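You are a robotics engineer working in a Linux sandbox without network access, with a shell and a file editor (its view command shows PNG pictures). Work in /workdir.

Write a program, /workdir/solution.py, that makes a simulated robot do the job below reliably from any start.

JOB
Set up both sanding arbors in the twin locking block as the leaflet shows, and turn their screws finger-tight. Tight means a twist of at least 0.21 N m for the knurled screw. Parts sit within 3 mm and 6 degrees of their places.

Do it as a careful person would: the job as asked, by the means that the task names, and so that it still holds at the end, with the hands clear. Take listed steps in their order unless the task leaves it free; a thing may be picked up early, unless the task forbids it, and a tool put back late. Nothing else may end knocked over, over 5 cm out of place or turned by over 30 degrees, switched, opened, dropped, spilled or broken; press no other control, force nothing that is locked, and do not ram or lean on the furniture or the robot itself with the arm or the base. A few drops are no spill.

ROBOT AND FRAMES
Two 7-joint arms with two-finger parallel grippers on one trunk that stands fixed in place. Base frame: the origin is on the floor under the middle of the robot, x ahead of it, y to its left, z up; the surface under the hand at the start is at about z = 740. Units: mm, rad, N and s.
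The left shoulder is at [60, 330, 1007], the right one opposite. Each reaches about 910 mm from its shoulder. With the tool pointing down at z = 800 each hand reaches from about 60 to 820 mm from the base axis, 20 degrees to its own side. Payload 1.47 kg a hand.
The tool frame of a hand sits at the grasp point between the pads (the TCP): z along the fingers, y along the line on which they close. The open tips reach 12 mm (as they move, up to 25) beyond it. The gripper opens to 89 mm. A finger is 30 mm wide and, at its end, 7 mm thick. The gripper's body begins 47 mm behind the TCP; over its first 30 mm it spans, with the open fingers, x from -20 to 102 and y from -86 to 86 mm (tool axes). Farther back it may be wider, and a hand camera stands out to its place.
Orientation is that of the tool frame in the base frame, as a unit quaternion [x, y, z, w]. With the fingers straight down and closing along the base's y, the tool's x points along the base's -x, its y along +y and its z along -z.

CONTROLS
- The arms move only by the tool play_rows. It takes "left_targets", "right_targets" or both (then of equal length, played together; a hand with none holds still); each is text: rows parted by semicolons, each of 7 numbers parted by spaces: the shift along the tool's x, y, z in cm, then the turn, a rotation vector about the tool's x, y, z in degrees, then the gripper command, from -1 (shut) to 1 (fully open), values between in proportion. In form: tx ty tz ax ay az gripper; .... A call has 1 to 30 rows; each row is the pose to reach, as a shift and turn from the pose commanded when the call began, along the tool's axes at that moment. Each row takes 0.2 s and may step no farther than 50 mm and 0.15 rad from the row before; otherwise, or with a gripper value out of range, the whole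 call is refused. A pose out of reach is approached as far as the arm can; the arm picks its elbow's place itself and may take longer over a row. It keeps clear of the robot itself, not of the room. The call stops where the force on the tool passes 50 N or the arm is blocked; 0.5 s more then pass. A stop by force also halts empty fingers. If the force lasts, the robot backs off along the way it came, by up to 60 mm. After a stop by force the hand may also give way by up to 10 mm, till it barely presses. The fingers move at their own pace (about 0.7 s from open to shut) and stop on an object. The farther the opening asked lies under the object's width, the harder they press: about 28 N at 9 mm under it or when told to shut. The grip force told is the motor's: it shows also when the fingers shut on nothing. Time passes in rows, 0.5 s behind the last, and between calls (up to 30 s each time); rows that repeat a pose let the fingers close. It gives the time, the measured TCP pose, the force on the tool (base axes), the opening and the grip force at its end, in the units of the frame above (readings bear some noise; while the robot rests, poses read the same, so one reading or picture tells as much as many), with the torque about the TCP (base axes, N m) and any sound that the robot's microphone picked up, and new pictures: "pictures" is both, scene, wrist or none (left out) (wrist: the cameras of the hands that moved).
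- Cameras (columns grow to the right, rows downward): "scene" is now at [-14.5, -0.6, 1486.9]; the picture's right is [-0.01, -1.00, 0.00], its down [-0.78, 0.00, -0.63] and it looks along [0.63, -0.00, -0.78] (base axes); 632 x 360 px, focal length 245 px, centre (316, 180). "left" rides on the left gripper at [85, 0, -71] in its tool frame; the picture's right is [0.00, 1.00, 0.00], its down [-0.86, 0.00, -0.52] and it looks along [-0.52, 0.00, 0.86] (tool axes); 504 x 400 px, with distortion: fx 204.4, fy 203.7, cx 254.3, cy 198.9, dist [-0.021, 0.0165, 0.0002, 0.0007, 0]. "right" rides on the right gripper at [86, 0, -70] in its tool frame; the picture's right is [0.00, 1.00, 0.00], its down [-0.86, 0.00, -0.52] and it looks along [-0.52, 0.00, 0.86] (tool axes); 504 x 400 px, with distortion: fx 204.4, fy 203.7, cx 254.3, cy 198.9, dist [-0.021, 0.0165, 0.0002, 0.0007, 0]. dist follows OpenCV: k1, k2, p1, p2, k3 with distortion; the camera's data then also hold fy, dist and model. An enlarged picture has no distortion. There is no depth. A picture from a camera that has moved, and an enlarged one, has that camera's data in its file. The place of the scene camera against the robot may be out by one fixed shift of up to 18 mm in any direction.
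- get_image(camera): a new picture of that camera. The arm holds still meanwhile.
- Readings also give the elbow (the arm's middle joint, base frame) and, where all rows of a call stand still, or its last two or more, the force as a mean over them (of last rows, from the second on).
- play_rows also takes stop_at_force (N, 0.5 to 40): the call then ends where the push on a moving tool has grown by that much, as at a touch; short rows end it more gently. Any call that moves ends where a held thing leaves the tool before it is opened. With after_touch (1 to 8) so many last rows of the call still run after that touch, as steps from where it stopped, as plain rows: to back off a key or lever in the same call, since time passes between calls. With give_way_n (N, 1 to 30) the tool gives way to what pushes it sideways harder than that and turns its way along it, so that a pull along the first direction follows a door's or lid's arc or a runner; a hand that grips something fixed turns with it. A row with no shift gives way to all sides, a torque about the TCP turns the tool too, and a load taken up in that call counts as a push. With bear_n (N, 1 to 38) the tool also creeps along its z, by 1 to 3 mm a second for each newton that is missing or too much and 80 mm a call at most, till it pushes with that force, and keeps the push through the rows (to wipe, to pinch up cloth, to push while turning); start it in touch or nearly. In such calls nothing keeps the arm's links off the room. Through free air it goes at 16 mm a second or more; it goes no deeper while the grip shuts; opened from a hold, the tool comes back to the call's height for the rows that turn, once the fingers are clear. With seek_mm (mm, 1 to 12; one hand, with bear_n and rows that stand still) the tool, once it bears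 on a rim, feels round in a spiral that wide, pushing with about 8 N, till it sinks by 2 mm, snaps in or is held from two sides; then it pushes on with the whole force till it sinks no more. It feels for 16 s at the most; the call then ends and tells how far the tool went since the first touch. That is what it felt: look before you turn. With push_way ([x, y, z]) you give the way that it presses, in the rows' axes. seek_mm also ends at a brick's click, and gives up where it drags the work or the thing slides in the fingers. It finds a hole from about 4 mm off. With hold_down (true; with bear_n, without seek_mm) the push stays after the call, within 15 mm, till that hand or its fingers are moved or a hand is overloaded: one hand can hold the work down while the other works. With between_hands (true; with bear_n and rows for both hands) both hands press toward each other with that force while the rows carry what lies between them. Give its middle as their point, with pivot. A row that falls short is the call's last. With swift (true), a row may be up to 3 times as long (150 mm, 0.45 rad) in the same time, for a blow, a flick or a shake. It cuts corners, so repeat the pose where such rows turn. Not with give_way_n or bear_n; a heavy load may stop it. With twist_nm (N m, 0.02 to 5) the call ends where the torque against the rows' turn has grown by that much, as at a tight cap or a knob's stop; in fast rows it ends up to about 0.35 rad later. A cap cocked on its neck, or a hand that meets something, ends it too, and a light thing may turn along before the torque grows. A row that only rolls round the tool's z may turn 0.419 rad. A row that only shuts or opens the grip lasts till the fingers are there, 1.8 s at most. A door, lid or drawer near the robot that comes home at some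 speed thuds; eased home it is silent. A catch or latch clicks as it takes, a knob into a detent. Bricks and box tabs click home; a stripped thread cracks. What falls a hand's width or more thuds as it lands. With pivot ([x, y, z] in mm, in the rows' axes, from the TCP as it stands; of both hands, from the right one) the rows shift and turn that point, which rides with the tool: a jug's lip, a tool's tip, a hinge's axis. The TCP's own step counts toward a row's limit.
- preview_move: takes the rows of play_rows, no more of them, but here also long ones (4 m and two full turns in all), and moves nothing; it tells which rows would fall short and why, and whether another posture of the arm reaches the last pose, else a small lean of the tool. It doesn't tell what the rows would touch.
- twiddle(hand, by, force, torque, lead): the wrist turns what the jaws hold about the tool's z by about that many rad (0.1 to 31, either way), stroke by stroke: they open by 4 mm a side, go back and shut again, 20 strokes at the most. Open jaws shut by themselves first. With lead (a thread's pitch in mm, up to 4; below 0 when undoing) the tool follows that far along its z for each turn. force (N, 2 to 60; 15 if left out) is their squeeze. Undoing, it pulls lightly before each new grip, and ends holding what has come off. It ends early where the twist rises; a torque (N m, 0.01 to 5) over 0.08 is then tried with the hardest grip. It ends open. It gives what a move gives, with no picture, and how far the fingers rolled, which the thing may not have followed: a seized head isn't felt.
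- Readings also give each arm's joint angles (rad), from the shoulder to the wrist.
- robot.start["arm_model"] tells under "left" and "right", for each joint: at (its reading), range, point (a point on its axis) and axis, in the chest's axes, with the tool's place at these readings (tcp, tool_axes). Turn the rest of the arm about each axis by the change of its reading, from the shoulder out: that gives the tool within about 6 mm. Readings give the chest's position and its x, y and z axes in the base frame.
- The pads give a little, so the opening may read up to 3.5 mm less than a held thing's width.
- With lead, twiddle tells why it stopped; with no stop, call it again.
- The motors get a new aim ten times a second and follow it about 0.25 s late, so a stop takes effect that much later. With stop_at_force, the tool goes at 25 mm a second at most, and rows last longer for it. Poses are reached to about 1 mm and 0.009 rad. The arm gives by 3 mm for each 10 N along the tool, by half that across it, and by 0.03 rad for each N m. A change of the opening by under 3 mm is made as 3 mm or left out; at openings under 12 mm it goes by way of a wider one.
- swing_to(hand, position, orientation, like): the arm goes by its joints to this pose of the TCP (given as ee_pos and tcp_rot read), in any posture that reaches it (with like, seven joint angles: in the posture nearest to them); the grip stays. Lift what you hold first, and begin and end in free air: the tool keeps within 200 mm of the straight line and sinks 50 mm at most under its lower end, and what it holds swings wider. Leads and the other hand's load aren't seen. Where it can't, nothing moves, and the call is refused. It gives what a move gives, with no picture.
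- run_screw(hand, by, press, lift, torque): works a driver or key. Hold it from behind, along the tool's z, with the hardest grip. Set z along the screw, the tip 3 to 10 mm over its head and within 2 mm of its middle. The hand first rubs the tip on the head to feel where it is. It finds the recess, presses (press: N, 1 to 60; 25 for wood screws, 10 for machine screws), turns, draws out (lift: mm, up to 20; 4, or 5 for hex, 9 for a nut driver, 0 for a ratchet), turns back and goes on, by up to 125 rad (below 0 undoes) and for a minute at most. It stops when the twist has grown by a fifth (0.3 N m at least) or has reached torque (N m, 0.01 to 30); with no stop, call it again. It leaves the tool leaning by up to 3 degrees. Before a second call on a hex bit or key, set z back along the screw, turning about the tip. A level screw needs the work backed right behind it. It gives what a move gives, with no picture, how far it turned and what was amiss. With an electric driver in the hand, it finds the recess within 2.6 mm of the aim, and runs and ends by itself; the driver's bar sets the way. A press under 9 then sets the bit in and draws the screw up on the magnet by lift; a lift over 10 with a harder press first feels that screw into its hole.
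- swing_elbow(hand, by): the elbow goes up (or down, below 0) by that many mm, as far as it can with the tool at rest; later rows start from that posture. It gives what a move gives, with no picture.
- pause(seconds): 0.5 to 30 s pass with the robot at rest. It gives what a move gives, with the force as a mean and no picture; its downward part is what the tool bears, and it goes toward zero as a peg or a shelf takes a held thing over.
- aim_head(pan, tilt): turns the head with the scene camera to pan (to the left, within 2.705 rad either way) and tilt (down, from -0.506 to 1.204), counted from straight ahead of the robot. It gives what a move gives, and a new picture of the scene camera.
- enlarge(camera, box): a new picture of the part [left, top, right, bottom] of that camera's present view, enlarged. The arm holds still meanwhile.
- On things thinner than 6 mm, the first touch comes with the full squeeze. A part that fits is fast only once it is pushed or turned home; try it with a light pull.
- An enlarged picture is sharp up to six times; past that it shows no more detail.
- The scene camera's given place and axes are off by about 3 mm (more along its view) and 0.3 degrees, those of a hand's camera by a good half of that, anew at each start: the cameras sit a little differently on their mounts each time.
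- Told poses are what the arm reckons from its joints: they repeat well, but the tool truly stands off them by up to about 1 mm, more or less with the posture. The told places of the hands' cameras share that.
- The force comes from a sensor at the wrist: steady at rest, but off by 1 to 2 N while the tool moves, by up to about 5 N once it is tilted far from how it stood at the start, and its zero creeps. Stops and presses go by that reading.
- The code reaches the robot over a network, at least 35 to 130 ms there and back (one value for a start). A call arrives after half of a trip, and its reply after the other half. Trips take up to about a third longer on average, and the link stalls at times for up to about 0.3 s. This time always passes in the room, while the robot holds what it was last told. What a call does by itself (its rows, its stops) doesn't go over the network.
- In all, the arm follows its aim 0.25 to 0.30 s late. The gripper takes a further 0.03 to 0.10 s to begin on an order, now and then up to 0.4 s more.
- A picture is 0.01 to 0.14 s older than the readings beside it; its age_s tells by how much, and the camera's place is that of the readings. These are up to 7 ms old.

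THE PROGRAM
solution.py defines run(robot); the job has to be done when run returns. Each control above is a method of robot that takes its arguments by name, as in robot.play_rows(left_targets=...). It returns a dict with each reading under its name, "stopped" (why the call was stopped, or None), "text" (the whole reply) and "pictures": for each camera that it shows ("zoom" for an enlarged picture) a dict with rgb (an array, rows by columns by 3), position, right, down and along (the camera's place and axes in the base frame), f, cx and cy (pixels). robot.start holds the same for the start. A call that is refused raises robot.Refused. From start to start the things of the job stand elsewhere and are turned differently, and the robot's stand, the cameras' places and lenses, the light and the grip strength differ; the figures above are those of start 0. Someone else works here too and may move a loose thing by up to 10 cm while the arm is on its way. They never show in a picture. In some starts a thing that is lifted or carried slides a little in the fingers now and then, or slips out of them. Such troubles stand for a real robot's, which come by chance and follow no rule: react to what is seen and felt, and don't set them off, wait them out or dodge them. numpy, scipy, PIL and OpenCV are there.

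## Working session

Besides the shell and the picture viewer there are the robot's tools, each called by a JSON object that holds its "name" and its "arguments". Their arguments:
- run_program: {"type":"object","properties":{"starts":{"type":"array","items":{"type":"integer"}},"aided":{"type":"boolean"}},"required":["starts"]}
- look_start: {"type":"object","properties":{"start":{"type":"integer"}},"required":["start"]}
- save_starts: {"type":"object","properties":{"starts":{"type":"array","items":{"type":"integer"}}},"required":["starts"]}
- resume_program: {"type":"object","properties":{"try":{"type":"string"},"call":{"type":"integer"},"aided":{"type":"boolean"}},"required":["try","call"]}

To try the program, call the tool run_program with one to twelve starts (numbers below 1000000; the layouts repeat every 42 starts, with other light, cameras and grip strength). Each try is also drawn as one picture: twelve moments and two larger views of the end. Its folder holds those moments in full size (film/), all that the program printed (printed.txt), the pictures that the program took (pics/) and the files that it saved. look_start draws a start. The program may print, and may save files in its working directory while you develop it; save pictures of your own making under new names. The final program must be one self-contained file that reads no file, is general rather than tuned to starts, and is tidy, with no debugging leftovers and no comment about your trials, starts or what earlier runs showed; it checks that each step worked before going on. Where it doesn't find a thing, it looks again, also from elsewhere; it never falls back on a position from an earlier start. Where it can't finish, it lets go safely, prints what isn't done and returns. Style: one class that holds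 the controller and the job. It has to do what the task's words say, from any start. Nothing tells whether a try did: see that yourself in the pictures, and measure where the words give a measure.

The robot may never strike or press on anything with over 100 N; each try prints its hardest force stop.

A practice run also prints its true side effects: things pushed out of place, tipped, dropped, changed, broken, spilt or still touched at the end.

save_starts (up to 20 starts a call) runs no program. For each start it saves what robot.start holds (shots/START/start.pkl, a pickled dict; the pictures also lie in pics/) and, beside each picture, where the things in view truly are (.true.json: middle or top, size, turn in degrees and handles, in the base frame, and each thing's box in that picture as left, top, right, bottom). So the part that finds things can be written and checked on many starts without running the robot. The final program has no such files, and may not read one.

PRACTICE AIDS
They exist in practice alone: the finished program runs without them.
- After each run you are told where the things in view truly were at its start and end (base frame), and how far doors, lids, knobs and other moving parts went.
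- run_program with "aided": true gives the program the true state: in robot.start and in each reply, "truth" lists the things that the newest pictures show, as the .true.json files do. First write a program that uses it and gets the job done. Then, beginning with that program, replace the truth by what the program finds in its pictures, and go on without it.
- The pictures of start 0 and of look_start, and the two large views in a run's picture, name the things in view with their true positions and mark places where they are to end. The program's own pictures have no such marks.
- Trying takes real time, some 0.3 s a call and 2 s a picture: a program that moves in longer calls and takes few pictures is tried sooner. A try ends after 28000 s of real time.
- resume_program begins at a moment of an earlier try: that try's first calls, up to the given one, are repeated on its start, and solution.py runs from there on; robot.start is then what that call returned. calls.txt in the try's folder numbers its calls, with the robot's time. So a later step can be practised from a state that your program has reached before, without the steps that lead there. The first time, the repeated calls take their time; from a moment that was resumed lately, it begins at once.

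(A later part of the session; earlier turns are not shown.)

```bash
cd /workdir; sed -n 1,520p dev/main.py
```

```text
"""Sets up the two sanding arbors in the twin locking block as the leaflet shows.

Lengths are in mm and angles in degrees unless a name says otherwise.
"""
from contextlib import suppress
from functools import cache

import cv2
import numpy as np
from scipy.ndimage import gaussian_filter1d, maximum_filter, uniform_filter1d
from scipy.optimize import least_squares
from scipy.spatial.transform import Rotation

TABLE = 740.0
UP = np.array([0.0, 0.0, 1.0])
DOWN = np.diag([-1.0, 1.0, -1.0])
SIDE = {"left": 1.0, "right": -1.0}
OTHER = {"left": "right", "right": "left"}

# Loose parts. rims: (radius, depth under the top) of the edges that show from above.
# band: the radii between which the top has its colour.
DRUM_RIMS = ((11.15, 0), (16.75, 0))
PARTS = {
    "red drum": dict(width=56, height=20, rims=DRUM_RIMS, band=(19, 25), colour="red"),
    "blue drum": dict(width=56, height=20, rims=DRUM_RIMS, band=(19, 25), colour="blue"),
    "green drum": dict(width=56, height=18, rims=DRUM_RIMS, band=(19, 25), colour="green"),
    "bearing": dict(width=50, height=12, rims=((11.2, 0), (21.35, 0), (24.15, 0)), band=(16, 19.5), colour="orange"),
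    "silver ring": dict(width=36, height=9, rims=((11.15, 0), (17.25, 0)), band=(12.7, 16), colour="steel"),
    "black ring": dict(width=36, height=15, rims=((11.15, 0), (17.85, 0), (17.85, 14.5)), band=(12.7, 16),
                       colour="black"),
    "washer": dict(width=34, height=10, rims=((4.45, 0), (16.2, 0)), band=(7, 14), colour="yellow"),
    "upturned washer": dict(width=34, height=10, rims=((11.3, 0), (16.4, 0)), band=(12.5, 15.5), colour="yellow"),
    "screw": dict(width=28, height=17, rims=((3.1, 0), (13.75, 0), (13.75, 12)), band=(6, 11), colour="black"),
    "upturned screw": dict(width=28, height=20, grip=8),
    "lying screw": dict(width=28, height=17.6),
}
RIMMED = [kind for kind, part in PARTS.items() if "rims" in part]
# Colours as (hue, its tolerance, least saturation) in the plane of log(red/green) and log(blue/green).
HUES = {"red": (-14, 24, 0.35), "blue": (125, 35, 0.25), "green": (-135, 35, 0.25),
        "orange": (-55, 22, 0.42), "yellow": (-80, 24, 0.55), "wood": (-48, 16, 0.17)}
# The leaflet's steps 3 to 5, in their order.
RECIPE = (("A", "black ring"), ("A", "bearing"), ("B", "silver ring"), ("B", "blue drum"),
          ("A", "silver ring"), ("A", "red drum"), ("B", "silver ring"), ("B", "green drum"),
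          ("A", "washer"), ("B", "washer"))

SOCKET_RIMS = ((16.3, 0), (20.75, 0))
SOCKET_Z = TABLE + 88
SOCKET_PITCH = 132.0
SPINDLE_RIMS = ((4.97, 0), (9.55, 0))
COLLAR_RIMS = ((18.3, 59.5),)
SPINDLE_LENGTH = 59.5
ARBOR_STAND_TOP = TABLE + 181     # top of an arbor that stands in its stand
ARBOR_SEATED_TOP = TABLE + 189    # and of one that is locked in the block
ARBOR_GRIP = 26.0                 # how far under its top an arbor is gripped
SCREW_STAND_TOP = TABLE + 43      # top of a screw that stands in its stand
SCREW_LENGTH = 37.0
# The screw as cylinders: radius, and from where to where along its axis, from the middle of its head.
SCREW_SHAPE = ((13.8, 6, -6), (8.0, -6, -11), (4.0, -11, -31))
# The ways in which a screw comes to rest: the tilt of its axis, and the height of the middle of its head.
SCREW_RESTS = {"screw": (0, 31.0), "upturned screw": (180, 6.0), "lying screw": (67, 15.2)}
SCREW_STAND_HEIGHT = 26.0
THREAD_PITCH = 1.25
TIGHT_NM = 0.27                   # the job asks for 0.21; the rest allows for the wrist sensor
FIRM_NM = 0.4                     # about the most that the fingers can pass on
SNUG_NM = 0.35                    # where twiddling ends and the slow, measured strokes begin
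RESISTING_NM = 0.15               # more than a free-running screw takes
SOFT_SQUEEZE = 5.0
# Where a part's rims seem to be in the fingers, from their true place, in the tool frame.
HELD_BIAS = np.array([0.9, 0.0, -1.0])
SQUEEZED_BIAS = np.array([-1.7, 0.0, 1.4])
TRAVEL_Z = TABLE + 270
MEETING = np.array([490.0, 0.0, TABLE + 360])
STROKE = 120.0                    # how far the wrist turns a screw with one grip
# Leans of the hand: the easy ones, either way, and those that point it outward to reach farther.
LEANS = (0.0, 12.0, -12.0, 24.0, -24.0)
OUTWARD_LEANS = (0.0, 12.0, 18.0, 24.0, 30.0, 36.0, 42.0, 48.0, 54.0, 60.0)

# The arm: shoulder to wrist when stretched, and the wrist's place behind and beside the TCP.
ARM_SPAN, WRIST_BEHIND, WRIST_BESIDE = 651.0, 247.0, 76.0


class Setback(Exception):
    """A step did not work and may be tried again."""


class Missing(Setback):
    """A thing is not where it was."""


class Slipped(Missing):
    """A thing has left the fingers."""


class Astray(Missing):
    """A part is not on the arbor where it was let go."""


class GiveUp(Exception):
    """The job cannot be carried on."""


class ArborJob:
    """Controls both arms, reads their cameras and carries out the leaflet's steps."""

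    def __init__(self, robot):
        self.robot = robot
        self.state = robot.start
        self.aim = {hand: self.pose(hand) for hand in SIDE}
        self.opening = {hand: 89.0 for hand in SIDE}
        self.held = {hand: None for hand in SIDE}
        self.roll_zero = {hand: self.state[hand + "_joint angles"][6] for hand in SIDE}
        self.shoulder = {hand: np.add(self.state["chest position"], self.state["arm_model"][hand]["point"][0])
                         for hand in SIDE}
        self.mount = {hand: self.read_mount(hand) for hand in SIDE}
        self.camera_error = {}
        self.table_colour = {}
        self.sockets = {}
        self.spindles = {hand: {} for hand in SIDE}
        self.stacks = {"A": [], "B": []}
        self.overviews = []
        self.things = []
        self.stands = {}
        self.to_do = []
        self.failed_grasps = []
        self.placed_by = None

    # ------------------------------------------------------------------ moving

    def pose(self, hand):
        return (np.array(self.state[hand + "_ee_pos"], float),
                Rotation.from_quat(self.state[hand + "_tcp_rot"]).as_matrix())

    def place_of(self, hand):
        return self.pose(hand)[0]

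    @staticmethod
    def turn(axis, degrees):
        return Rotation.from_euler(axis, degrees, degrees=True).as_matrix()

    def attitude(self, yaw, lean=0.0):
        """The tool pointing down, turned by yaw, and tipped about its closing line so that the camera rises."""
        return self.turn("z", yaw) @ DOWN @ self.turn("y", lean)

    def wrist_yaw(self, hand, place, roll=20.0):
        """The yaw at this place with the last joint rolled so far from its stop."""
        return float(np.degrees(np.arctan2(*(place - self.shoulder[hand])[1::-1]))) + SIDE[hand] * roll

    def spare_reach(self, hand, place, rot):
        """How far the arm is from being stretched in this pose."""
        out = place - self.shoulder[hand]
        beside = out - (out @ rot[:, 2]) * rot[:, 2]
        wrist = out - WRIST_BEHIND * rot[:, 2] - WRIST_BESIDE * beside / np.linalg.norm(beside)
        return ARM_SPAN - float(np.linalg.norm(wrist))

    def ceiling(self, hand, place, rot, z):
        """The highest pose over this place, up to z, that the arm reaches."""
        while z > place[2] and self.spare_reach(hand, np.array([*place[:2], z]), rot) < 8:
            z -= 3
        return np.array([*place[:2], max(z, place[2])])

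    def drawn_in(self, hand, place, rots=(DOWN,)):
        """The place, or the nearest one toward the shoulder that the hand reaches however it is turned in rots."""
        place = np.array(place, float)
        while min(self.spare_reach(hand, place, rot) for rot in rots) < 12:
            place[:2] += 0.01 * (self.shoulder[hand] - place)[:2]
        return place

    def nearer_hand(self, place):
        return min(SIDE, key=lambda hand: np.linalg.norm(place - self.shoulder[hand]))

    def least_lean(self, hand, place, yaw, spare):
        """The least outward lean with which the hand reaches this place with so much to spare."""
        return next((lean for lean in OUTWARD_LEANS
                     if self.spare_reach(hand, place, self.attitude(yaw, lean)) > spare), OUTWARD_LEANS[-1])

    def stances(self, hand, place):
        """The leans with which the hand reaches this place, least first."""
        yaws = {lean: self.wrist_yaw(hand, place, 180 if lean > 0 else 20) for lean in LEANS}
        reached = [lean for lean in LEANS if self.spare_reach(hand, place, self.attitude(yaws[lean], lean)) > 12]
        return reached or [self.least_lean(hand, place, self.wrist_yaw(hand, place, 180), 12)]

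    def yaw_of(self, hand):
        """The hand's turn about the vertical, with the full turns counted by the last joint."""
        closing = self.aim[hand][1][:, 1]
        yaw = np.degrees(np.arctan2(-closing[0], closing[1]))
        by_joint = SIDE[hand] * np.degrees(self.state[hand + "_joint angles"][6] - self.roll_zero[hand])
        return yaw + 360 * np.round((by_joint - yaw) / 360)

    @staticmethod
    def tip_length(opening):
        """How far the finger tips reach beyond the TCP at this opening."""
        return float(np.interp(opening, (22, 36, 48, 57, 66, 89), (25.3, 24.5, 23.1, 21.7, 19.8, 12.7)))

    def play(self, hand, poses, **options):
        """Plays poses given in the base frame; returns why the call stopped, or None."""
        start, start_rot = self.aim[hand]
        grip = np.clip(self.opening[hand] / 44.5 - 1, -1, 1)
        rows = []
        for place, rot in poses:
            shift = start_rot.T @ (place - start) / 10
            twist = Rotation.from_matrix(start_rot.T @ rot).as_rotvec(degrees=True)
            rows.append(" ".join(f"{value:.4f}" for value in (*shift, *twist, grip)))
        self.state = self.robot.play_rows(**{hand + "_targets": "; ".join(rows)}, **options)
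        (place, rot), (wanted, wanted_rot) = self.pose(hand), poses[-1]
        miss = Rotation.from_matrix(wanted_rot.T @ rot).as_rotvec()
        if self.state["stopped"] or np.linalg.norm(place - wanted) > 2.5 or np.linalg.norm(miss) > 0.03:
            self.aim[hand] = place, rot
        else:
            self.aim[hand] = (wanted + 0.35 * (place - wanted),
                              wanted_rot @ Rotation.from_rotvec(0.35 * miss).as_matrix())
        self.dbg_state(hand, options)  #DBG
        if self.held[hand] and not self.holds(hand):
            self.held[hand] = None
            raise Slipped("it slipped out of the fingers")
        return self.state["stopped"]

    def line_of_poses(self, hand, place, yaw, lean, step, rot):
        start, start_rot = self.aim[hand]
        swing = 0.0 if yaw is None else yaw - self.yaw_of(hand)
        end_rot = rot if yaw is None else self.attitude(yaw, lean)
        rest = Rotation.from_matrix(start_rot.T @ self.turn("z", -swing) @ end_rot).as_rotvec()
        angle = abs(np.radians(swing)) + np.linalg.norm(rest)
        count = int(np.ceil(max(np.linalg.norm(place - start) / step, angle / 0.135, 1e-3)))
        paces = np.array([0.35, 0.7] + [1.0] * (count - 1) + [0.7, 0.35]) if count > 2 else np.ones(count)
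        return [(start + share * (place - start),
                 self.turn("z", share * swing) @ start_rot @ Rotation.from_rotvec(share * rest).as_matrix())
                for share in np.cumsum(paces) / paces.sum()]

    def glide(self, hand, place, yaw=None, lean=0.0, step=40.0, rot=None, **options):
        """Goes in a straight line, turning to a yaw and lean or to the axes rot; with neither it does not turn."""
        rot = self.aim[hand][1] if rot is None else rot
        for _ in range(5):
            poses = self.line_of_poses(hand, np.asarray(place, float), yaw, lean, step, rot)
            stopped = self.play(hand, poses if len(poses) <= 30 else poses[:24], **options)
            if stopped or len(poses) <= 30:
                break
        return stopped

    def move(self, hand, place, yaw=None, lean=0.0, step=40.0, rot=None):
        """A move through free air, which has to arrive."""
        rot = self.aim[hand][1] if rot is None else rot
        end_rot = rot if yaw is None else self.attitude(yaw, lean)
        for _ in range(3):
            stopped = self.glide(hand, place, yaw, lean, step, rot)
            if stopped and "force" in stopped:
                break
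            miss = Rotation.from_matrix(end_rot.T @ self.pose(hand)[1]).magnitude()
            if miss < 0.05 and np.linalg.norm(self.place_of(hand) - place) < 3:
                return
        raise Setback(f"the {hand} hand did not get where it was sent")

    def stay(self, hand, rows=1, **options):
        return self.play(hand, [self.aim[hand]] * rows, **options)

    def lower(self, hand, z, force, step=5.0):
        """Goes straight down to z or to a touch; returns how far above z it ended."""
        self.glide(hand, [*self.aim[hand][0][:2], z], step=step, stop_at_force=force)
        return self.place_of(hand)[2] - z

    def descend(self, hand, place, step=5.0):
        """Goes straight down to the height of a place where the hand should meet nothing."""
        if self.lower(hand, place[2], 7, step) > 2.5:
            raise Missing("the hand met something on the way down")

    def press(self, hand, force, **options):
        """Bears straight down, however the hand leans."""
        self.stay(hand, 3, bear_n=force, push_way=(self.aim[hand][1].T @ -UP).round(4).tolist(), **options)

    def swivel(self, hand, axis, degrees):
        """Turns the hand about the upright axis through this point."""
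        place, rot = self.aim[hand]
        rows = min(int(abs(degrees) / 4) + 1, 20)
        turns = [self.turn("z", degrees * (row + 1) / rows) for row in range(rows)]
        self.play(hand, [(axis + turn @ (place - axis), turn @ rot) for turn in turns])

    def rise(self, hand, z, step=30.0):
        goal = self.ceiling(hand, *self.aim[hand], z)
        if self.place_of(hand)[2] < goal[2] - 2:
            self.move(hand, goal, step=step)

    def travel(self, hand, place, yaw=None, lean=0.0, over=TRAVEL_Z):
        """Goes up, across and down; the other hand leaves the bench first."""
        other = OTHER[hand]
        yaw = self.wrist_yaw(hand, place) if yaw is None else yaw
        if SIDE[hand] * (place[1] - self.place_of(other)[1]) < 360 or SIDE[hand] * place[1] < 150:
            self.park(other)
        if np.linalg.norm(self.place_of(hand)[:2] - place[:2]) > 45 or abs(self.yaw_of(hand) - yaw) > 10:
            self.rise(hand, over)
            start, rot = self.aim[hand]
            if start[2] < over - 20:
                self.log("CORNER", start, over)  #DBG
                self.move(hand, self.drawn_in(hand, [*start[:2], over], [rot]))
            self.cross(hand, self.ceiling(hand, place, self.attitude(yaw, lean), over), yaw, lean)
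        self.move(hand, place, yaw, lean)

    def cross(self, hand, place, yaw, lean):
        """A move above the things on the bench; a turn that would overstretch the arm is made nearer the shoulder."""
        poses = self.line_of_poses(hand, place, yaw, lean, 40.0, None)
        if min(self.spare_reach(hand, *pose) for pose in poses) < 2:
            corner = self.drawn_in(hand, self.aim[hand][0], [rot for _, rot in poses])
            self.log("DETOUR", corner)  #DBG
            self.move(hand, corner)
            self.move(hand, corner, yaw, lean)
        self.move(hand, place, yaw, lean)

    def park(self, hand):
        rest = np.array([360.0, 400.0 * SIDE[hand], TRAVEL_Z + 70])
        if np.linalg.norm(self.place_of(hand) - rest) > 20:
            self.rise(hand, TRAVEL_Z)
            self.cross(hand, rest, self.wrist_yaw(hand, rest), 0.0)

    def is_tangled(self, hand, limit):
        """Whether the first joint has strayed from the way that the arm points, toward its stop."""
        pointing = -SIDE[hand] * np.radians(self.wrist_yaw(hand, self.place_of(hand), 0))
        return abs(self.state[hand + "_joint angles"][0] - pointing) > limit

    def untangle(self, hand):
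        """Away from the bench, swings the arm into its plain posture."""
        self.park(hand)
        place, rot = self.pose(hand)
        angles = self.state[hand + "_joint angles"]
        plain = [-SIDE[hand] * np.radians(self.wrist_yaw(hand, place, 0)), -0.4, 0.0, 2.2, 0.0, 1.4, angles[6]]
        with suppress(self.robot.Refused):
            self.state = self.robot.swing_to(hand=hand, position=place.tolist(), like=np.array(plain).tolist(),
                                             orientation=Rotation.from_matrix(rot).as_quat().tolist())
        self.aim[hand] = self.pose(hand)
        self.log("UNTANGLE", hand, angles, self.state[hand + "_joint angles"])  #DBG

    def set_fingers(self, hand, opening):
        self.held[hand] = None
        self.opening[hand] = opening
        self.stay(hand, 2)

    def grasp(self, hand, width, yaw, lean, soft=False):
        """Shuts the fingers and checks that a thing of this width is between them; a soft one is held lightly."""
        opening = self.opening[hand]
        self.set_fingers(hand, width - SOFT_SQUEEZE if soft else 0.0)
        self.log("grasp", width, self.state[hand + "_grip_width"], self.state[hand + "_gripper_force"])  #DBG
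        self.held[hand] = dict(width=width, place=self.place_of(hand), yaw=yaw, lean=lean, opening=opening)
        if not self.holds(hand) or self.state[hand + "_grip_width"] > width + 2:
            self.set_fingers(hand, opening)
            raise Missing("the fingers did not close on it")

    def holds(self, hand):
        return (self.state[hand + "_grip_width"] > 0.9 * self.held[hand]["width"] - 4
                and self.state[hand + "_gripper_force"] > 0.8)

    def put_back(self, hand):
        """Sets what the hand holds down where it was taken from."""
        origin = self.held[hand]
        try:
            self.rise(hand, TRAVEL_Z, step=10)
            above = self.ceiling(hand, origin["place"], self.attitude(origin["yaw"], origin["lean"]), TRAVEL_Z)
            self.travel(hand, above, origin["yaw"], origin["lean"])
            for seek in (5, 10):
                if self.lower(hand, origin["place"][2] - 3, 9) > 8:
                    self.press(hand, 6, seek_mm=seek)
        except Setback:
            self.lower(hand, TABLE + 27, 9)
        self.set_fingers(hand, origin["opening"])

    # ----------------------------------------------------------------- cameras

    def read_mount(self, hand):
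        """The hand camera's place and axes in the tool frame."""
        picture = self.robot.start["pictures"][hand]
        place, rot = self.pose(hand)
        axes = np.array([picture["right"], picture["down"], picture["along"]], float)
        return dict(place=rot.T @ (np.array(picture["position"]) - place), axes=axes @ rot,
                    f=picture["f"], cx=picture["cx"], cy=picture["cy"], size=picture["rgb"].shape[1::-1])

    def picture(self, hand, point, span):
        """An enlarged picture from a hand's camera that shows about span mm round the point."""
        mount, (place, rot) = self.mount[hand], self.pose(hand)
        ray = mount["axes"] @ (rot.T @ (np.asarray(point) - place) - mount["place"])
        middle = np.array([mount["cx"], mount["cy"]]) + mount["f"] * ray[:2] / ray[2]
        size = np.array(mount["size"], float)
        half = size / 2 * np.clip(span * mount["f"] / ray[2] / size[1], 1 / 6, 0.9)
        middle = np.clip(middle, half, size - half)
        box = [int(round(value)) for value in (*(middle - half), *(middle + half))]
        taken = self.robot.enlarge(camera=hand, box=box)["pictures"]["zoom"]
        self.dbg_pic(hand, taken)  #DBG
        return self.make_view(hand, taken)

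    def make_view(self, hand, taken):
        mount = self.mount[hand]
        axes = np.array([taken["right"], taken["down"], taken["along"]], float)
        rot = axes.T @ mount["axes"]
        error = self.camera_error.get(hand, np.zeros(6))
        rgb = np.asarray(taken["rgb"], np.float32)
        return dict(hand=hand, rgb=rgb, tone=cv2.GaussianBlur(np.log(rgb + 25), (0, 0), 0.7), rot=rot,
                    tcp=np.array(taken["position"]) - rot @ mount["place"],
                    eye=np.array(taken["position"]) + rot @ error[:3],
                    axes=axes @ Rotation.from_rotvec(rot @ error[3:]).as_matrix().T,
                    f=taken["f"], centre=np.array([taken["cx"], taken["cy"]]) - 0.5)

    @staticmethod
    def project(view, points):
        rays = (np.asarray(points) - view["eye"]) @ view["axes"].T
        return (view["centre"] + view["f"] * rays[..., :2] / np.maximum(rays[..., 2:], 1.0)).astype(np.float32)

    def sample(self, view, points, layer="tone"):
        """Picture values at a two-dimensional array of points, and which of these are in view."""
        pixels = self.project(view, points)
        inside = ((pixels >= 2) & (pixels <= np.array(view["rgb"].shape[1::-1]) - 3)).all(-1)
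        return cv2.remap(view[layer], pixels, None, cv2.INTER_LINEAR, borderMode=cv2.BORDER_REPLICATE), inside

    @staticmethod
    def pixel_size(view, point):
        return float((np.asarray(point) - view["eye"]) @ view["axes"][2] / view["f"])

    @staticmethod
    def rings_of_points(centre, radii, count=36, rot=np.eye(3)):
        angles = np.arange(count) * 2 * np.pi / count
        spokes = np.stack([np.cos(angles), np.sin(angles), np.zeros(count)], 1) @ rot.T
        return np.asarray(centre) + spokes[:, None] * np.asarray(radii, float)[:, None]

    @staticmethod
    def level_grid(half, cell):
        steps = [np.arange(-count, count + 1) * cell for count in np.ceil(np.full(2, half) / cell).astype(int)]
        return np.stack([*np.meshgrid(*steps, indexing="ij"), np.zeros((len(steps[0]), len(steps[1])))], -1)

    @staticmethod
    def at_height(view, points, z):
        """Where the lines of sight to these points pass this height."""
        rays = points - view["eye"]
        return view["eye"] + rays * (z - view["eye"][2]) / rays[..., 2:]

    def dark_field(self, view, points):
        """1 where the picture shows black steel at these points, and 0 elsewhere."""
        colours, inside = self.sample(view, points, "rgb")
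        light, red, blue = np.moveaxis(self.tints(view, cv2.GaussianBlur(colours, (0, 0), 0.7)), -1, 0)
        return (inside & ((light < -0.75) | (light < -0.2) & (np.hypot(red, blue) < 0.18))).astype(np.float32)

    def edge_field(self, view, centre, half, cell):
        """Edge directions (as doubled angles, scaled to at most 1) in a level plane."""
        grid = self.level_grid(half, cell)
        flat, inside = self.sample(view, grid + centre)
        flat = cv2.GaussianBlur(flat, (0, 0), 0.8)
        gx, gy = cv2.Sobel(flat, cv2.CV_32F, 0, 1), cv2.Sobel(flat, cv2.CV_32F, 1, 0)
        xx, yy, xy = (gx * gx).sum(-1), (gy * gy).sum(-1), (gx * gy).sum(-1)
        floor = 4 * np.median((xx + yy)[inside]) + 0.002 if inside.any() else 1.0
        scale = inside / (xx + yy + floor)
        return ((xx - yy) * scale).astype(np.float32), (2 * xy * scale).astype(np.float32), grid[..., :2]

    def match_rims(self, view, centre, reach, rims, least):
        """Places within reach of centre where level circles fit the edges: (score, place), best first."""
        centre = np.asarray(centre, float)
        cell = max(self.pixel_size(view, centre), 0.3) if np.max(reach) < 60 else 0.8
        border = max(radius for radius, _ in rims) + 2 * cell
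        total = 0.0
        for depth in {depth for _, depth in rims}:
            along, across, grid = self.edge_field(view, centre - depth * UP, np.full(2, border) + reach, cell)
            span = np.arange(-int(border / cell), int(border / cell) + 1) * cell
            x, y = np.meshgrid(span, span, indexing="ij")
            bands = [np.exp(-((np.hypot(x, y) - radius) / cell) ** 2) for radius, d in rims if d == depth]
            weight, angle = sum(band / band.sum() for band in bands) / len(rims), 2 * np.arctan2(y, x)
            total = total + (cv2.filter2D(along, -1, (weight * np.cos(angle)).astype(np.float32))
                             + cv2.filter2D(across, -1, (weight * np.sin(angle)).astype(np.float32)))
        peaks = (total == maximum_filter(total, 2 * int(4 / cell) + 1)) & (total > least)
        peaks &= (np.abs(grid) <= reach).all(-1)
        found = [(float(score), centre + [*offset, 0.0]) for score, offset in zip(total[peaks], grid[peaks])]
        return sorted(found, key=lambda match: -match[0])

    def rim_points(self, view, centre, rot, rims, reach):
        """The strongest edge near each rim, sector by sector: rows of (x, y, z, radius, depth, weight)."""
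        pixel = self.pixel_size(view, centre)
        step = pixel / 4
        margin, count = 14, int(reach / step) + 1
        offsets = np.arange(-count - margin, count + margin + 1) * step
        rows = []
        for radius, depth in rims:
            middle = centre - depth * rot[:, 2]
            values, inside = self.sample(view, self.rings_of_points(middle, radius + offsets, 240, rot))
            values = uniform_filter1d(values, 5, axis=0, mode="wrap")[::5]
            slope = np.linalg.norm(gaussian_filter1d(values, 4.0, axis=1, order=1), axis=2) * 4
            slope = slope[:, margin:-margin]
            spokes = self.rings_of_points(np.zeros(3), [1.0], 240, rot)[::5, 0]
            for spoke, profile, seen in zip(spokes, slope, inside[::5].all(1)):
                peak = int(np.argmax(profile))
                if seen and 0 < peak < 2 * count:
                    before, top, after = profile[peak - 1:peak + 2]
                    shift = peak - count + 0.5 * (before - after) / min(before - 2 * top + after, -1e-9)
                    rows.append([*(middle + (radius + shift * step) * spoke), radius, depth, min(top / 0.05, 1.0)])
        return np.array(rows).reshape(-1, 6)

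    def fit_rims(self, view, centre, rims, z_doubt=0.0, tilt_doubt=0.0, rot=np.eye(3)):
        """Refines a round thing's pose from its rims; returns its top's middle, axis and the share that fits."""
        centre = np.asarray(centre, float)
        pixel = self.pixel_size(view, centre)
        doubts = np.maximum([z_doubt, np.radians(tilt_doubt)], 1e-4)

        def pose_of(values):
            return centre + values[:3], Rotation.from_rotvec(values[3] * view["rot"][:, 1]).as_matrix() @ rot

        def gaps(values, points):
            top, frame = pose_of(values)
            middles = top - points[:, 4:5] * frame[:, 2]
            rays = points[:, :3] - view["eye"]
            lengths = (middles - view["eye"]) @ frame[:, 2] / (rays @ frame[:, 2])
            return np.linalg.norm(view["eye"] + rays * lengths[:, None] - middles, axis=1) - points[:, 3]

        def residuals(values, points, scale):
            scaled = gaps(values, points) / scale
            return np.r_[points[:, 5] * np.sign(scaled) * np.sqrt(np.log1p(scaled ** 2)), values[2:] / doubts]

        values = np.zeros(4)
        for reach, scale in ((0.6 + 2 * pixel, 2 * pixel), (0.3 + 1.5 * pixel, pixel), (0.2 + 1.5 * pixel, pixel / 2)):
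            points = self.rim_points(view, *pose_of(values), rims, reach)
            if len(points) < 12:
                return centre, rot[:, 2], 0.0
            values = least_squares(residuals, values, args=(points, scale), x_scale=[1, 1, 1, 0.05]).x
        share = points[np.abs(gaps(values, points)) < 0.1 + pixel / 2, 5].sum() / (48 * len(rims))
        top, frame = pose_of(values)
        return top, frame[:, 2], float(share)

    def locate(self, view, centre, reach, rims, z_doubt=0.0, tilt_doubt=0.0, least=0.3):
        """The best fit of these rims near centre as (middle of the top, axis, share), or None."""
        centre = np.asarray(centre, float)
        sight = (centre - view["eye"]) / (centre - view["eye"])[2]
```

```bash
cd /workdir; sed -n 520,1010p dev/main.py
```

```text
        sight = (centre - view["eye"]) / (centre - view["eye"])[2]
        levels = np.arange(-int(z_doubt), int(z_doubt) + 1) * 2.0
        matches = [match for level in levels
                   for match in self.match_rims(view, centre + level * sight, reach, rims, 0.12)[:2]]
        matches.sort(key=lambda match: -match[0])
        fits = [self.fit_rims(view, place, rims, z_doubt, tilt_doubt) for _, place in matches[:3]]
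        best = max(fits, key=lambda fit: fit[2], default=None)
        self.log("locate", centre, "->", best, [round(m[0], 2) for m in matches[:3]])  #DBG
        return best if best and best[2] >= least else None

    def locate_over(self, view, foot, heights, rims):
        """The middle of the top of a round thing that stands at one of these heights over the foot, or None."""
        matches = [match for height in heights for match in self.match_rims(view, foot + height * UP, 4, rims, 0.35)]
        if not matches:
            return None
        top, _, share = self.fit_rims(view, max(matches, key=lambda match: match[0])[1], rims, z_doubt=3.0)
        self.log("locate_over", top - foot, share, max(m[0] for m in matches))  #DBG
        return top if share > 0.3 else None

    def tints(self, view, colours):
        """Colours as logarithms: brightness against the table's, red over green and blue over green against steel's."""
        red, green, blue = np.moveaxis(np.log((colours + 5) / (self.table_colour[view["hand"]] + 5)), -1, 0)
        return np.stack([(red + green + blue) / 3, red - green + 0.19, blue - green - 0.2], -1)

    def band_tints(self, view, centre, band):
        """The mean tints on the spokes of a circular band; NaN where a spoke is out of view."""
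        colours, inside = self.sample(view, self.rings_of_points(centre, np.linspace(*band, 5), 24), "rgb")
        return np.where(inside.all(1)[:, None], self.tints(view, colours.mean(1)), np.nan)

    @staticmethod
    def has_colour(tints, colour):
        light, red, blue = np.moveaxis(tints, -1, 0)
        if colour == "black":
            return (light < 0) & (np.hypot(red, blue) < 0.16) | (light < -0.4) & (red < 0.22) & (blue > -0.22)
        if colour == "steel":
            return (light > 0) & (np.hypot(red, blue) < 0.16)
        hue, tolerance, least = HUES[colour]
        off_hue = (np.degrees(np.arctan2(blue, red)) - hue + 180) % 360 - 180
        return (np.abs(off_hue) < tolerance) & (np.hypot(red, blue) > least) & (light > -0.9)

    def colour_share(self, view, centre, band, colour):
        """The share of a circular band that has this colour."""
        return float(np.mean(self.has_colour(self.band_tints(view, centre, band), colour)))

    def looks_like(self, view, top, kind):
        return self.colour_share(view, top, PARTS[kind]["band"], PARTS[kind]["colour"])

    # ----------------------------------------------------------- finding things

    def in_block_frame(self, points):
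        """Points as (away from the robot, from socket B toward A, z), from the middle of the block."""
        across = (self.sockets["A"] - self.sockets["B"])[:2]
        across = across / np.linalg.norm(across)
        flat = np.asarray(points)[..., :2] - (self.sockets["A"] + self.sockets["B"])[:2] / 2
        return np.stack([flat @ [across[1], -across[0]], flat @ across, np.asarray(points)[..., 2]], -1)

    def block_yaw(self):
        across = self.sockets["A"] - self.sockets["B"]
        return float(np.degrees(np.arctan2(-across[0], across[1])))

    def is_hidden(self, eye, point, margin=0.0):
        """Whether a fixture lies between the camera and the point."""
        sight = point + np.linspace(0.02, 0.9, 90)[:, None] * (eye - point)
        return bool(self.fixture_distance(sight).min() < margin)

    def sees(self, hand, point):
        place, rot = self.pose(hand)
        return not self.is_hidden(place + rot @ self.mount[hand]["place"], point, 12)

    def find_sockets(self, view, centre, reach):
        matches = self.match_rims(view, [*centre[:2], SOCKET_Z], reach, SOCKET_RIMS, 0.25)
        places = [place for _, place in matches if self.colour_share(view, place + 8 * UP, (29, 36), "yellow") > 0.8
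                  and self.colour_share(view, place, (2, 12), "yellow") < 0.5]
        for left in places:
            for right in places:
                if left[1] - right[1] > 90 and abs(np.linalg.norm(left - right) - SOCKET_PITCH) < 6:
                    return {name: self.fit_rims(view, place, SOCKET_RIMS)[0]
                            for name, place in (("A", left), ("B", right))}
        return None

    def find_arbors(self, view, centre, reach):
        found = []
        for score, place in self.match_rims(view, [*centre[:2], ARBOR_STAND_TOP], reach, SPINDLE_RIMS, 0.4)[:12]:
            face, hole = self.band_tints(view, place, (6.3, 8.2)), self.band_tints(view, place, (0.5, 3))
            collar = self.band_tints(view, place - SPINDLE_LENGTH * UP, (13, 17))
            if (np.mean(self.has_colour(face, "steel")) > 0.7 and np.mean(face[:, 0] - hole[:, 0]) > 0.3
                    and np.mean(np.hypot(*collar.T[1:]) < 0.15) > 0.65
                    and self.match_rims(view, place, 2.5, COLLAR_RIMS, 0.25)):
                found.append(dict(kind="arbor", top=place, score=score))
        return found

    def lies_open(self, view, place):
        """Whether this is a place on the bench, beside the block, that neither a fixture nor an open finger hides."""
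        away, across, _ = self.in_block_frame(place)
        beside, along, _ = view["rot"].T @ (self.at_height(view, place, view["tcp"][2] - 12) - view["tcp"])
        return (-222 < away < 260 and abs(across) < 480 and (abs(away) > 52 or abs(across) > 139)
                and (beside > 22 or abs(along) < 35) and not self.is_hidden(view["eye"], place, -2))

    def find_parts(self, view, centre, reach):
        found = []
        for kind in RIMMED:
            part = PARTS[kind]
            z = SCREW_STAND_TOP if kind == "screw" else TABLE + part["height"]
            radius = part["width"] / 2
            for score, place in self.match_rims(view, [*centre[:2], z], reach, part["rims"], 0.33)[:40]:
                if self.looks_like(view, place, kind) < 0.8 or not self.lies_open(view, place):
                    continue
                if self.colour_share(view, place, (radius + 3, radius + 5), part["colour"]) > 0.65:
                    continue
                if kind == "screw" and self.colour_share(view, place, (1, 5), "black") < 0.6:
                    continue
                found.append(dict(kind=kind, top=place, score=score))
        kept = []
        for thing in sorted(found, key=lambda t: -t["score"] - 0.15 * (PARTS[t["kind"]]["width"] > 45)):
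            if not any(self.covers(view, other, thing["top"]) for other in kept):
                kept.append(thing)
        return kept

    def find_fallen_screws(self, view, centre, reach, others):
        """Screws, however they lie, by their dark outlines on wood; away from the other things."""
        grid = self.level_grid(reach, 1.5) + [*centre[:2], TABLE + 20]
        dark = self.dark_field(view, grid)
        blobs = cv2.GaussianBlur(dark, (0, 0), 5) - cv2.GaussianBlur(dark, (0, 0), 15)
        found = []
        for place in grid[(blobs == maximum_filter(blobs, 21)) & (blobs > 0.3)]:
            if any(self.covers(view, other, place) for other in others + found) or not self.lies_open(view, place):
                continue
            surroundings = self.band_tints(view, place, (24, 30))
            if np.isfinite(surroundings).all() and self.has_colour(surroundings, "wood").mean() > 0.4:
                found.append(self.fit_screw([view], place, 0.8))
        self.log("screws", [(t["kind"], t["top"].round().tolist(), round(t["score"], 2)) for t in found])  #DBG
        return [screw for screw in found if screw["score"] > 0.2]

    def outline_gains(self, view, head, axis, shape, cell):
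        """For shifts of a screw by up to 10 mm: the dark area that it explains, less the area that it gets wrong.
        Also returns the area of its outline."""
        half, frame = int(40 / cell), Rotation.align_vectors([axis], [UP])[0].as_matrix()
        inner = np.zeros((2 * half + 1, 2 * half + 1), np.float32)
        for radius, *ends in shape:
            rims = np.concatenate([self.rings_of_points(head + end * axis, [radius], 24, frame) for end in ends])
            flat = (self.at_height(view, rims, head[2]) - head)[..., 1::-1] / cell + half
            cv2.fillConvexPoly(inner, cv2.convexHull(np.round(16 * flat).astype(np.int32)), 1, shift=4)
        margin = cv2.dilate(inner, np.ones((2 * int(2.5 / cell) + 1,) * 2, np.uint8)) - inner
        dark = self.dark_field(view, head + self.level_grid(half * cell + 10, cell))
        gains = cv2.GaussianBlur(cv2.matchTemplate(dark, 2 * inner - margin, cv2.TM_CCORR), (0, 0), 1.0) - inner.sum()
        perspective = ((view["eye"][2] - TABLE) / (view["eye"] - head)[2]) ** 2
        return gains * perspective, inner.sum() * perspective

    def fit_screw(self, views, near, cell):
        """The pose in which a screw near this point, as the first view shows it, fits all views best."""
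        rests = [("screw", SCREW_STAND_TOP - SCREW_LENGTH, 0, SCREW_SHAPE[:2])]
        rests += [(kind, base, heading, SCREW_SHAPE)
                  for kind in SCREW_RESTS for base in (TABLE, TABLE + SCREW_STAND_HEIGHT)
                  for heading in np.arange(0, 360, 15 * cell if kind == "lying screw" else 360)]
        fits = []
        for kind, base, heading, shape in rests:
            tilt, height = SCREW_RESTS[kind]
            axis = self.turn("z", heading) @ self.turn("y", tilt) @ UP
            head = self.at_height(views[0], near, base + height)
            gains, area = map(sum, zip(*(self.outline_gains(view, head, axis, shape, cell) for view in views)))
            head[:2] += (np.unravel_index(np.argmax(gains), gains.shape) - (np.array(gains.shape) - 1) / 2) * cell
            top, axis = (head - 31 * axis, UP) if kind == "upturned screw" else (head + 6 * axis, axis)
            fits.append((gains.max(), dict(kind=kind, top=top, head=head, axis=axis, score=float(gains.max() / area))))
        self.fits = fits  #DBG
        return max(fits, key=lambda fit: fit[0])[1]

    @staticmethod
    def covers(view, thing, point):
        """Whether the line of sight to the point runs through the thing."""
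        arbor = thing["kind"] == "arbor"
        width, height = (44, 100) if arbor else (PARTS[thing["kind"]][key] for key in ("width", "height"))
        sight = (point - view["eye"]) / (point - view["eye"])[2]
        passing = point + (thing["top"][2] - np.linspace(0, height, 6) - point[2])[:, None] * sight
        return bool(np.linalg.norm(passing[:, :2] - thing["top"][:2], axis=1).min() < width / 2)

    def take_stock(self, view, centre, reach):
        """Replaces what is known about this patch of the table by what the picture shows."""
        arbors = self.find_arbors(view, centre, reach) if len(self.to_do_of("arbor")) else []
        arbors = [arbor for arbor in arbors if self.fixture_distance(arbor["top"][None])[0] > 15]
        parts = [part for part in self.find_parts(view, centre, reach)
                 if not any(self.covers(view, arbor, part["top"]) for arbor in arbors)]
        if self.to_do[0][1] == "screw":
            parts += self.find_fallen_screws(view, centre, reach, parts)
        found = arbors + parts

        def is_outdated(thing):
            if any(np.linalg.norm(thing["top"] - new["top"]) < 22 for new in found):
                return True
            return ((np.abs(thing["top"] - centre)[:2] < np.asarray(reach) - 5).all()
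                    and self.sample(view, self.rings_of_points(thing["top"], [30.0], 8))[1].all()
                    and not self.is_hidden(view["eye"], thing["top"], 15))

        self.things = [thing for thing in self.things if not is_outdated(thing)] + found
        for kind, pitch in (("arbor", 90), ("screw", 60)):
            tops = [thing["top"] for thing in self.things if thing["kind"] == kind]
            if len(tops) == 2 and abs(np.linalg.norm(tops[0] - tops[1]) - pitch) < 8:
                self.stands[kind] = tops
        self.log("stock", [(t["kind"], t["top"][:2].round().tolist(), round(t["score"], 2)) for t in found])  #DBG

    def to_do_of(self, kind):
        return [step for step in self.to_do if step[1] == kind]

    def overview(self, hand, x, y):
        """A picture from high above (x, y), and the patch of table that it shows."""
        self.rise(hand, TRAVEL_Z)
        self.opening[hand] = 89.0
        place = self.drawn_in(hand, [x - 25, y, TABLE + 360])
        self.travel(hand, place)
        view = self.picture(hand, [*place[:2], TABLE], 500)
        if hand not in self.table_colour:
            patch = self.rings_of_points([x - 40, y, TABLE], np.linspace(10, 110, 40), 120)
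            colours, inside = self.sample(view, patch, "rgb")
            logs = np.log(colours[inside] + 5)
            brown = (np.abs(logs[:, 0] - logs[:, 1] - 0.26) < 0.16) & (np.abs(logs[:, 2] - logs[:, 1] + 0.24) < 0.16)
            self.table_colour[hand] = np.median(colours[inside][brown if brown.mean() > 0.15 else slice(None)], 0)
        return view, np.array([x + 20, y, TABLE]), np.array([250.0, 300.0])

    def survey(self, x=545.0, y=200.0):
        self.overviews += [self.overview(hand, x, SIDE[hand] * y) for hand in SIDE]
        for overview in self.overviews:
            self.sockets = self.sockets or self.find_sockets(*overview) or {}
        while self.sockets and self.overviews:
            self.take_stock(*self.overviews.pop(0))

    def known(self, kind):
        """The things of this kind on the table, however they lie."""
        return [thing for thing in self.things if thing["kind"].endswith(kind)]

    def search(self, found):
        """Looks over the table from one place after another until found() holds."""
        for x, y in ((545, 200), (480, 60), (620, 300), (620, 100), (470, 330)):
            if found():
                return True
            self.survey(x, y)
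        return bool(found())

    # -------------------------------------------------------------- keeping clear

    @staticmethod
    def box_distance(points, middle, half, top):
        """Signed distance from points to an upright box that stands on the table."""
        beyond = np.concatenate([np.abs(points[:, :2] - middle) - half, points[:, 2:] - top], 1)
        return np.linalg.norm(np.maximum(beyond, 0), axis=1) + np.minimum(beyond.max(1), 0)

    @staticmethod
    def post_distance(points, middle, radius, top):
        beyond = np.stack([np.linalg.norm(points[:, :2] - middle[:2], axis=1) - radius, points[:, 2] - top], 1)
        return np.linalg.norm(np.maximum(beyond, 0), axis=1) + np.minimum(beyond.max(1), 0)

    def stand_distance(self, points, kind, half, height):
        """Distance to the stand in which the two things of this kind were seen."""
        if kind not in self.stands:
            return np.full(len(points), np.inf)
        first, second = self.stands[kind]
        frame = self.turn("z", np.degrees(np.arctan2(*(second - first)[1::-1])))
        return self.box_distance((points - (first + second) / 2 * [1, 1, 0]) @ frame, [0, 0], half, TABLE + height)

    def fixture_distance(self, points):
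        """Distance to the block, the arbors in it, their stand, and the leaflet with its shelf."""
        local = self.in_block_frame(points)
        slope = (local[:, 2] - (TABLE + 80) - (local[:, 0] - 92) * 1.373) / 1.7
        distances = [self.box_distance(local, [0, 0], [45, 132], TABLE + 10),
                     self.box_distance(local, [190, 0], [102, 218], TABLE + 80),
                     np.maximum(self.box_distance(local, [189, 0], [97, 210], TABLE + 345), slope),
                     self.stand_distance(points, "arbor", [85, 40], 80)]
        for name, across in (("A", SOCKET_PITCH / 2), ("B", -SOCKET_PITCH / 2)):
            distances.append(self.box_distance(local, [0, across], [40, 40], TABLE + 98))
            if (name, "arbor") not in self.to_do:
                distances.append(self.post_distance(local, [0, across], 28, ARBOR_SEATED_TOP + 24))
        return np.min(distances, 0)

    def clearance(self, points, ignoring):
        distances = [self.fixture_distance(points)]
        for thing in self.things:
            if thing is not ignoring:
                radius = 20 if thing["kind"] == "arbor" else PARTS[thing["kind"]]["width"] / 2
                distances.append(self.post_distance(points, thing["top"], radius, thing["top"][2]))
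        if ignoring is None or ignoring["kind"] != "screw":
            distances.append(self.stand_distance(points, "screw", [55, 20], SCREW_STAND_HEIGHT))
        return float(np.min(distances))

    @classmethod
    @cache
    def hand_points(cls, opening):
        """Points on the undersides of the fingers, linkage, body and camera, in the tool frame."""
        inner, knuckle = opening / 2, 60 + 0.3 * opening
        slabs = ((-15, 15, inner, inner + 7, cls.tip_length(opening)), (-15, 15, inner, inner + 15, 6),
                 (-12, 12, inner, inner + 22, -8), (-12, 12, inner, inner + 36, -28), (-7, 7, 40, knuckle, -42),
                 (-24, 24, 0, 54, -46), (-38, 38, 0, 54, -85), (-60, -35, 0, 24, -85), (68, 112, 0, 17, -50),
                 (37, 70, 0, 7, -85), (-48, 48, 0, 62, -135), (-60, 60, 55, 62, -250))
        points = [(x, sign * y, z) for x0, x1, y0, y1, z in slabs for sign in (1, -1)
                  for x in np.linspace(x0, x1, int((x1 - x0) / 8) + 2)
                  for y in np.linspace(y0, y1, int((y1 - y0) / 8) + 2)]
        return np.array(points)

    def grip_place(self, kind, top, rot):
        """The TCP for taking a part with the finger tips just short of its underside.
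        A leaning hand takes it nearer the tips' lower corner."""
        part = PARTS[kind]
        short = 3.0 if part["height"] > 15 else 1.3
        tip = self.tip_length(part["width"])
        contact = rot @ [-np.clip(25 * rot[2, 0], -5, 5), 0.0, tip - 6]
        lowest = -tip * rot[2, 2] + 15 * abs(rot[2, 0])
        return np.array([*(top - contact)[:2], top[2] - part["height"] + lowest + short])

    def grasp_merit(self, hand, thing, place, yaw, lean, opening):
        """How good a grasp is: by the room round the hand, the reach, the camera's view and earlier failures."""
        rot = self.attitude(yaw, lean)
        room = self.clearance(self.hand_points(opening) @ rot.T + place, thing)
        eye = place + rot @ self.mount[hand]["place"] + 48 * UP
        failures = sum(1.0 if hand == other and abs(yaw - old) < 25 else 0.4
                       for other, old, top in self.failed_grasps if np.linalg.norm(top - thing["top"]) < 12)
        return (min(room, 12) + 3 * min(room - 4, 0) + min(self.spare_reach(hand, place + 160 * UP, rot) - 8, 0)
                - 30 * self.is_hidden(eye, thing["top"], 8) - 15 * failures)

    def grasp_rolls(self, hand, thing):
        """The rolls of the wrist to choose from; a lying screw is taken across its axis."""
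        if thing["kind"] != "lying screw":
            return np.arange(10, 345, 7.5)
        heading = np.degrees(np.arctan2(*thing["axis"][1::-1]))
        rolls = SIDE[hand] * (heading + np.array([0, 180]) - self.wrist_yaw(hand, thing["top"], 0)) % 360
        return rolls[(rolls > 10) & (rolls < 345)]

    def plan_grasp(self, hand, thing, name):
        """The best way for this hand to take a part to this arbor: (merit, yaw, lean, opening)."""
        plans = []
        for lean in LEANS if thing["kind"] == "lying screw" else self.stances(hand, self.arbor_top(name) + 52 * UP):
            cost = 6 + abs(lean) / 4 if lean else 0
            if plans and max(plans)[0] > 12 - cost:
                break
            for roll in self.grasp_rolls(hand, thing):
                yaw = self.wrist_yaw(hand, thing["top"], roll)
                place = self.grip_place(thing["kind"], thing["top"], self.attitude(yaw, lean))
                for spare in (14, 9):
                    opening = PARTS[thing["kind"]]["width"] + spare
                    merit = self.grasp_merit(hand, thing, place, yaw, lean, opening)
                    plans.append((merit - cost - abs(roll - 20) / 70 - (14 - spare) / 2.5, yaw, lean, opening))
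        return max(plans)

    # ------------------------------------------------------------------- arbors

    def flats_yaw(self, view, top):
        """The direction in which the flats of an arbor's flanges face, and how clearly they show."""
        toward = np.degrees(np.arctan2(*(view["eye"] - top)[1::-1]))
        yaws, along = toward + np.arange(-75, 75.1, 1.0), np.linspace(-9.5, 9.5, 20)
        normals = np.stack([np.cos(np.radians(yaws)), np.sin(np.radians(yaws)), 0 * yaws], 1)
        tangents = np.cross(UP, normals)
        pixel = self.pixel_size(view, top - 90 * UP)
        offsets = 21.0 + np.arange(-2.5, 2.5, pixel / 2)
        scores = np.zeros(len(yaws))
        for depth in (86.0, 89.0, 98.0, 101.0):
            points = (top - depth * UP + normals[:, None, None] * offsets[:, None]
                      + tangents[:, None, None] * along[:, None, None])
            values = self.sample(view, points.reshape(-1, len(offsets), 3))[0].reshape(len(yaws), len(along), -1, 3)
            slope = gaussian_filter1d(values, 2.0, axis=2, order=1)
            ends = [np.linalg.norm(piece.mean(1), axis=2) for piece in np.split(slope, 4, axis=1)]
            scores += (np.minimum(np.linalg.norm(slope.mean(1), axis=2), 1.5 * np.min(ends, 0)) ** 2).sum(1)
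        scores = gaussian_filter1d(scores, 1.5)
        best = int(np.argmax(scores))
        rival = scores[np.abs(yaws - yaws[best]) > 15].max()
        return (yaws[best] + 90) % 180 - 90, float(scores[best] / rival)

    def look_at_arbor(self, hand, top):
        """Measures an arbor's top and the turn of its flats from close by."""
        self.opening[hand] = 60.0
        sights = []
        for roll in (15, 50):
            yaw = self.wrist_yaw(hand, top, roll)
            place = self.drawn_in(hand, top + self.turn("z", yaw) @ [-25.0, 0.0, 50.0])
            self.travel(hand, place, yaw, over=place[2])
            view = self.picture(hand, top - 42 * UP, 115)
            fit = self.locate(view, top, 12, SPINDLE_RIMS, z_doubt=4.0, least=0.5)
            if fit is None:
                raise Missing("the arbor is not where it was")
            sights.append((*self.flats_yaw(view, fit[0]), fit[0]))
            self.log("flats", sights[-1])  #DBG
            if sights[-1][1] > 3:
                break
        flats, _, top = max(sights, key=lambda sight: sight[1])
        return top, flats

    def plan_carry(self, hand, arbor, name, twist):
        """The yaw for gripping an arbor, and the lean, with which the hand reaches the socket once turned by twist."""
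        top, goal = arbor["top"], self.arbor_top(name)
        plans = []
        for lean in OUTWARD_LEANS:
            for roll in np.arange(15, 290, 5):
                yaw = self.wrist_yaw(hand, top, roll)
                if 15 <= SIDE[hand] * (yaw + twist - self.wrist_yaw(hand, goal, 0)) <= 290:
                    ends = ((top, self.attitude(yaw, lean)), (goal, self.attitude(yaw + twist, lean)))
                    spare = min(self.spare_reach(hand, np.array([*end[:2], TRAVEL_Z]), rot) for end, rot in ends)
                    room = min(self.clearance(self.hand_points(50.0) @ rot.T + end - ARBOR_GRIP * UP, arbor)
                               for end, rot in ends)
                    plans.append((min(spare, 25) + 3 * min(room - 8, 0) - lean / 3 - roll / 100, yaw, lean))
        self.log("carry plan", max(plans))  #DBG
        return max(plans)[1:]

    def next_arbor(self, name):
        """The arbor that stands loose in this socket, else the one that is easiest to reach."""
        if not self.search(lambda: self.known("arbor")):
            raise GiveUp("no arbor is to be seen")
        return min(self.known("arbor"), key=lambda arbor: (
            np.linalg.norm((arbor["top"] - self.sockets[name])[:2]) > 20,
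            np.linalg.norm(arbor["top"] - self.shoulder[self.nearer_hand(arbor["top"])])))

    def seat_arbor(self, name):
        arbor = self.next_arbor(name)
        hand = self.nearer_hand(arbor["top"])
        if hand not in self.camera_error:
            self.calibrate(hand, arbor["top"])
            self.measure_sockets(hand)
        self.rise(hand, TRAVEL_Z)
        arbor["top"], flats = self.look_at_arbor(hand, arbor["top"])
        top, socket = arbor["top"], self.sockets[name]
        twist = (self.block_yaw() - flats + 90) % 180 - 90
        yaw, lean = self.plan_carry(hand, arbor, name, twist)
        self.log("carry", yaw, lean, twist)  #DBG
        self.opening[hand] = 50.0
        self.travel(hand, top + 45 * UP, yaw, lean, over=top[2] + 45)
        self.descend(hand, top - ARBOR_GRIP * UP)
        self.grasp(hand, 22, yaw, lean)
        self.held[hand]["grip_depth"] = ARBOR_GRIP
        self.things = [thing for thing in self.things if thing is not arbor]
        self.rise(hand, TRAVEL_Z, step=15)
        if self.follow_arbor(hand) < ARBOR_GRIP - 10:
            raise Setback("the arbor hangs too low in the fingers to pass over the block")
        self.travel(hand, np.array([*socket[:2], TRAVEL_Z]), yaw + twist, lean)
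        self.insert_arbor(hand, socket, yaw + twist, lean)
        self.set_fingers(hand, 50.0)
        self.check_arbor(hand, name)

    def follow_arbor(self, hand):
        """Looks whether the held arbor has slid down in the fingers; returns its top's height over the TCP."""
        held = self.held[hand]
        self.stay(hand)
        view = self.picture(hand, self.place_of(hand) + 12 * UP, 66)
        top = self.locate_over(view, view["tcp"], np.arange(-22, ARBOR_GRIP + 5, 2), SPINDLE_RIMS)
        if top is not None:
            depth = (top - view["tcp"])[2]
            held.update(place=held["place"] + (held["grip_depth"] - depth) * UP, grip_depth=depth)
        self.log("arbor in hand", top is not None and top - view["tcp"])  #DBG
        return held["grip_depth"]

    def insert_arbor(self, hand, socket, yaw, lean):
        """Lowers the held arbor into the socket; where its flange stops on the pocket's edge, feels round and turns."""
        for twist in (0, 0, 4, -4, 9, -9):
            seated = ARBOR_SEATED_TOP - self.follow_arbor(hand)
            above = min(self.place_of(hand)[2] + 3, TRAVEL_Z - 6)
            self.glide(hand, [*socket[:2], above], yaw + twist, lean, twist_nm=0.4)
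            if self.lower(hand, seated - 4, 12) > 6:
                self.log("arbor stuck", self.place_of(hand)[2] - seated)  #DBG
                self.press(hand, 9, seek_mm=3)
            gap = self.place_of(hand)[2] - seated
            self.log("arbor left", twist, gap)  #DBG
            if gap < 2:
                return
        if gap > 50:
            raise Setback("the arbor does not go into its socket")

    def check_arbor(self, hand, name):
        seated = self.arbor_top(name)
        self.rise(hand, self.place_of(hand)[2] + ARBOR_GRIP + 50)
        self.stay(hand)
        view = self.picture(hand, seated + 10 * UP, 66)
        top = self.locate_over(view, seated, np.arange(-2, 31, 2), SPINDLE_RIMS)
        self.log("arbor seated", top is not None and top - seated)  #DBG
        if top is None:
            raise Missing("the arbor does not stand in its socket")
        if top[2] > seated[2] + 4:
            self.things.append(dict(kind="arbor", top=top, score=1.0))
            raise Setback("the arbor has not gone down into its pocket")

    # ---------------------------------------------------------------- measuring

    def calibrate(self, hand, top):
        """Finds how the hand's camera truly sits by looking at one spindle from several sides."""
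        self.rise(hand, TRAVEL_Z)
        self.opening[hand] = 60.0
        sights = []
        for roll, height in ((20, 90), (20, 38), (75, 38), (130, 38), (130, 90)):
            self.travel(hand, self.drawn_in(hand, top + height * UP), self.wrist_yaw(hand, top, roll), over=top[2] + 36)
            self.stay(hand)
            view = self.picture(hand, top, 45)
            fit = self.locate(view, top, 9, SPINDLE_RIMS, z_doubt=2.5, least=0.5)
            if fit:
                sights.append((view, fit[0] - view["eye"]))

        def residuals(values):
            misses = []
            for view, ray in sights:
                ray = Rotation.from_rotvec(view["rot"] @ values[3:6]).apply(ray)
```

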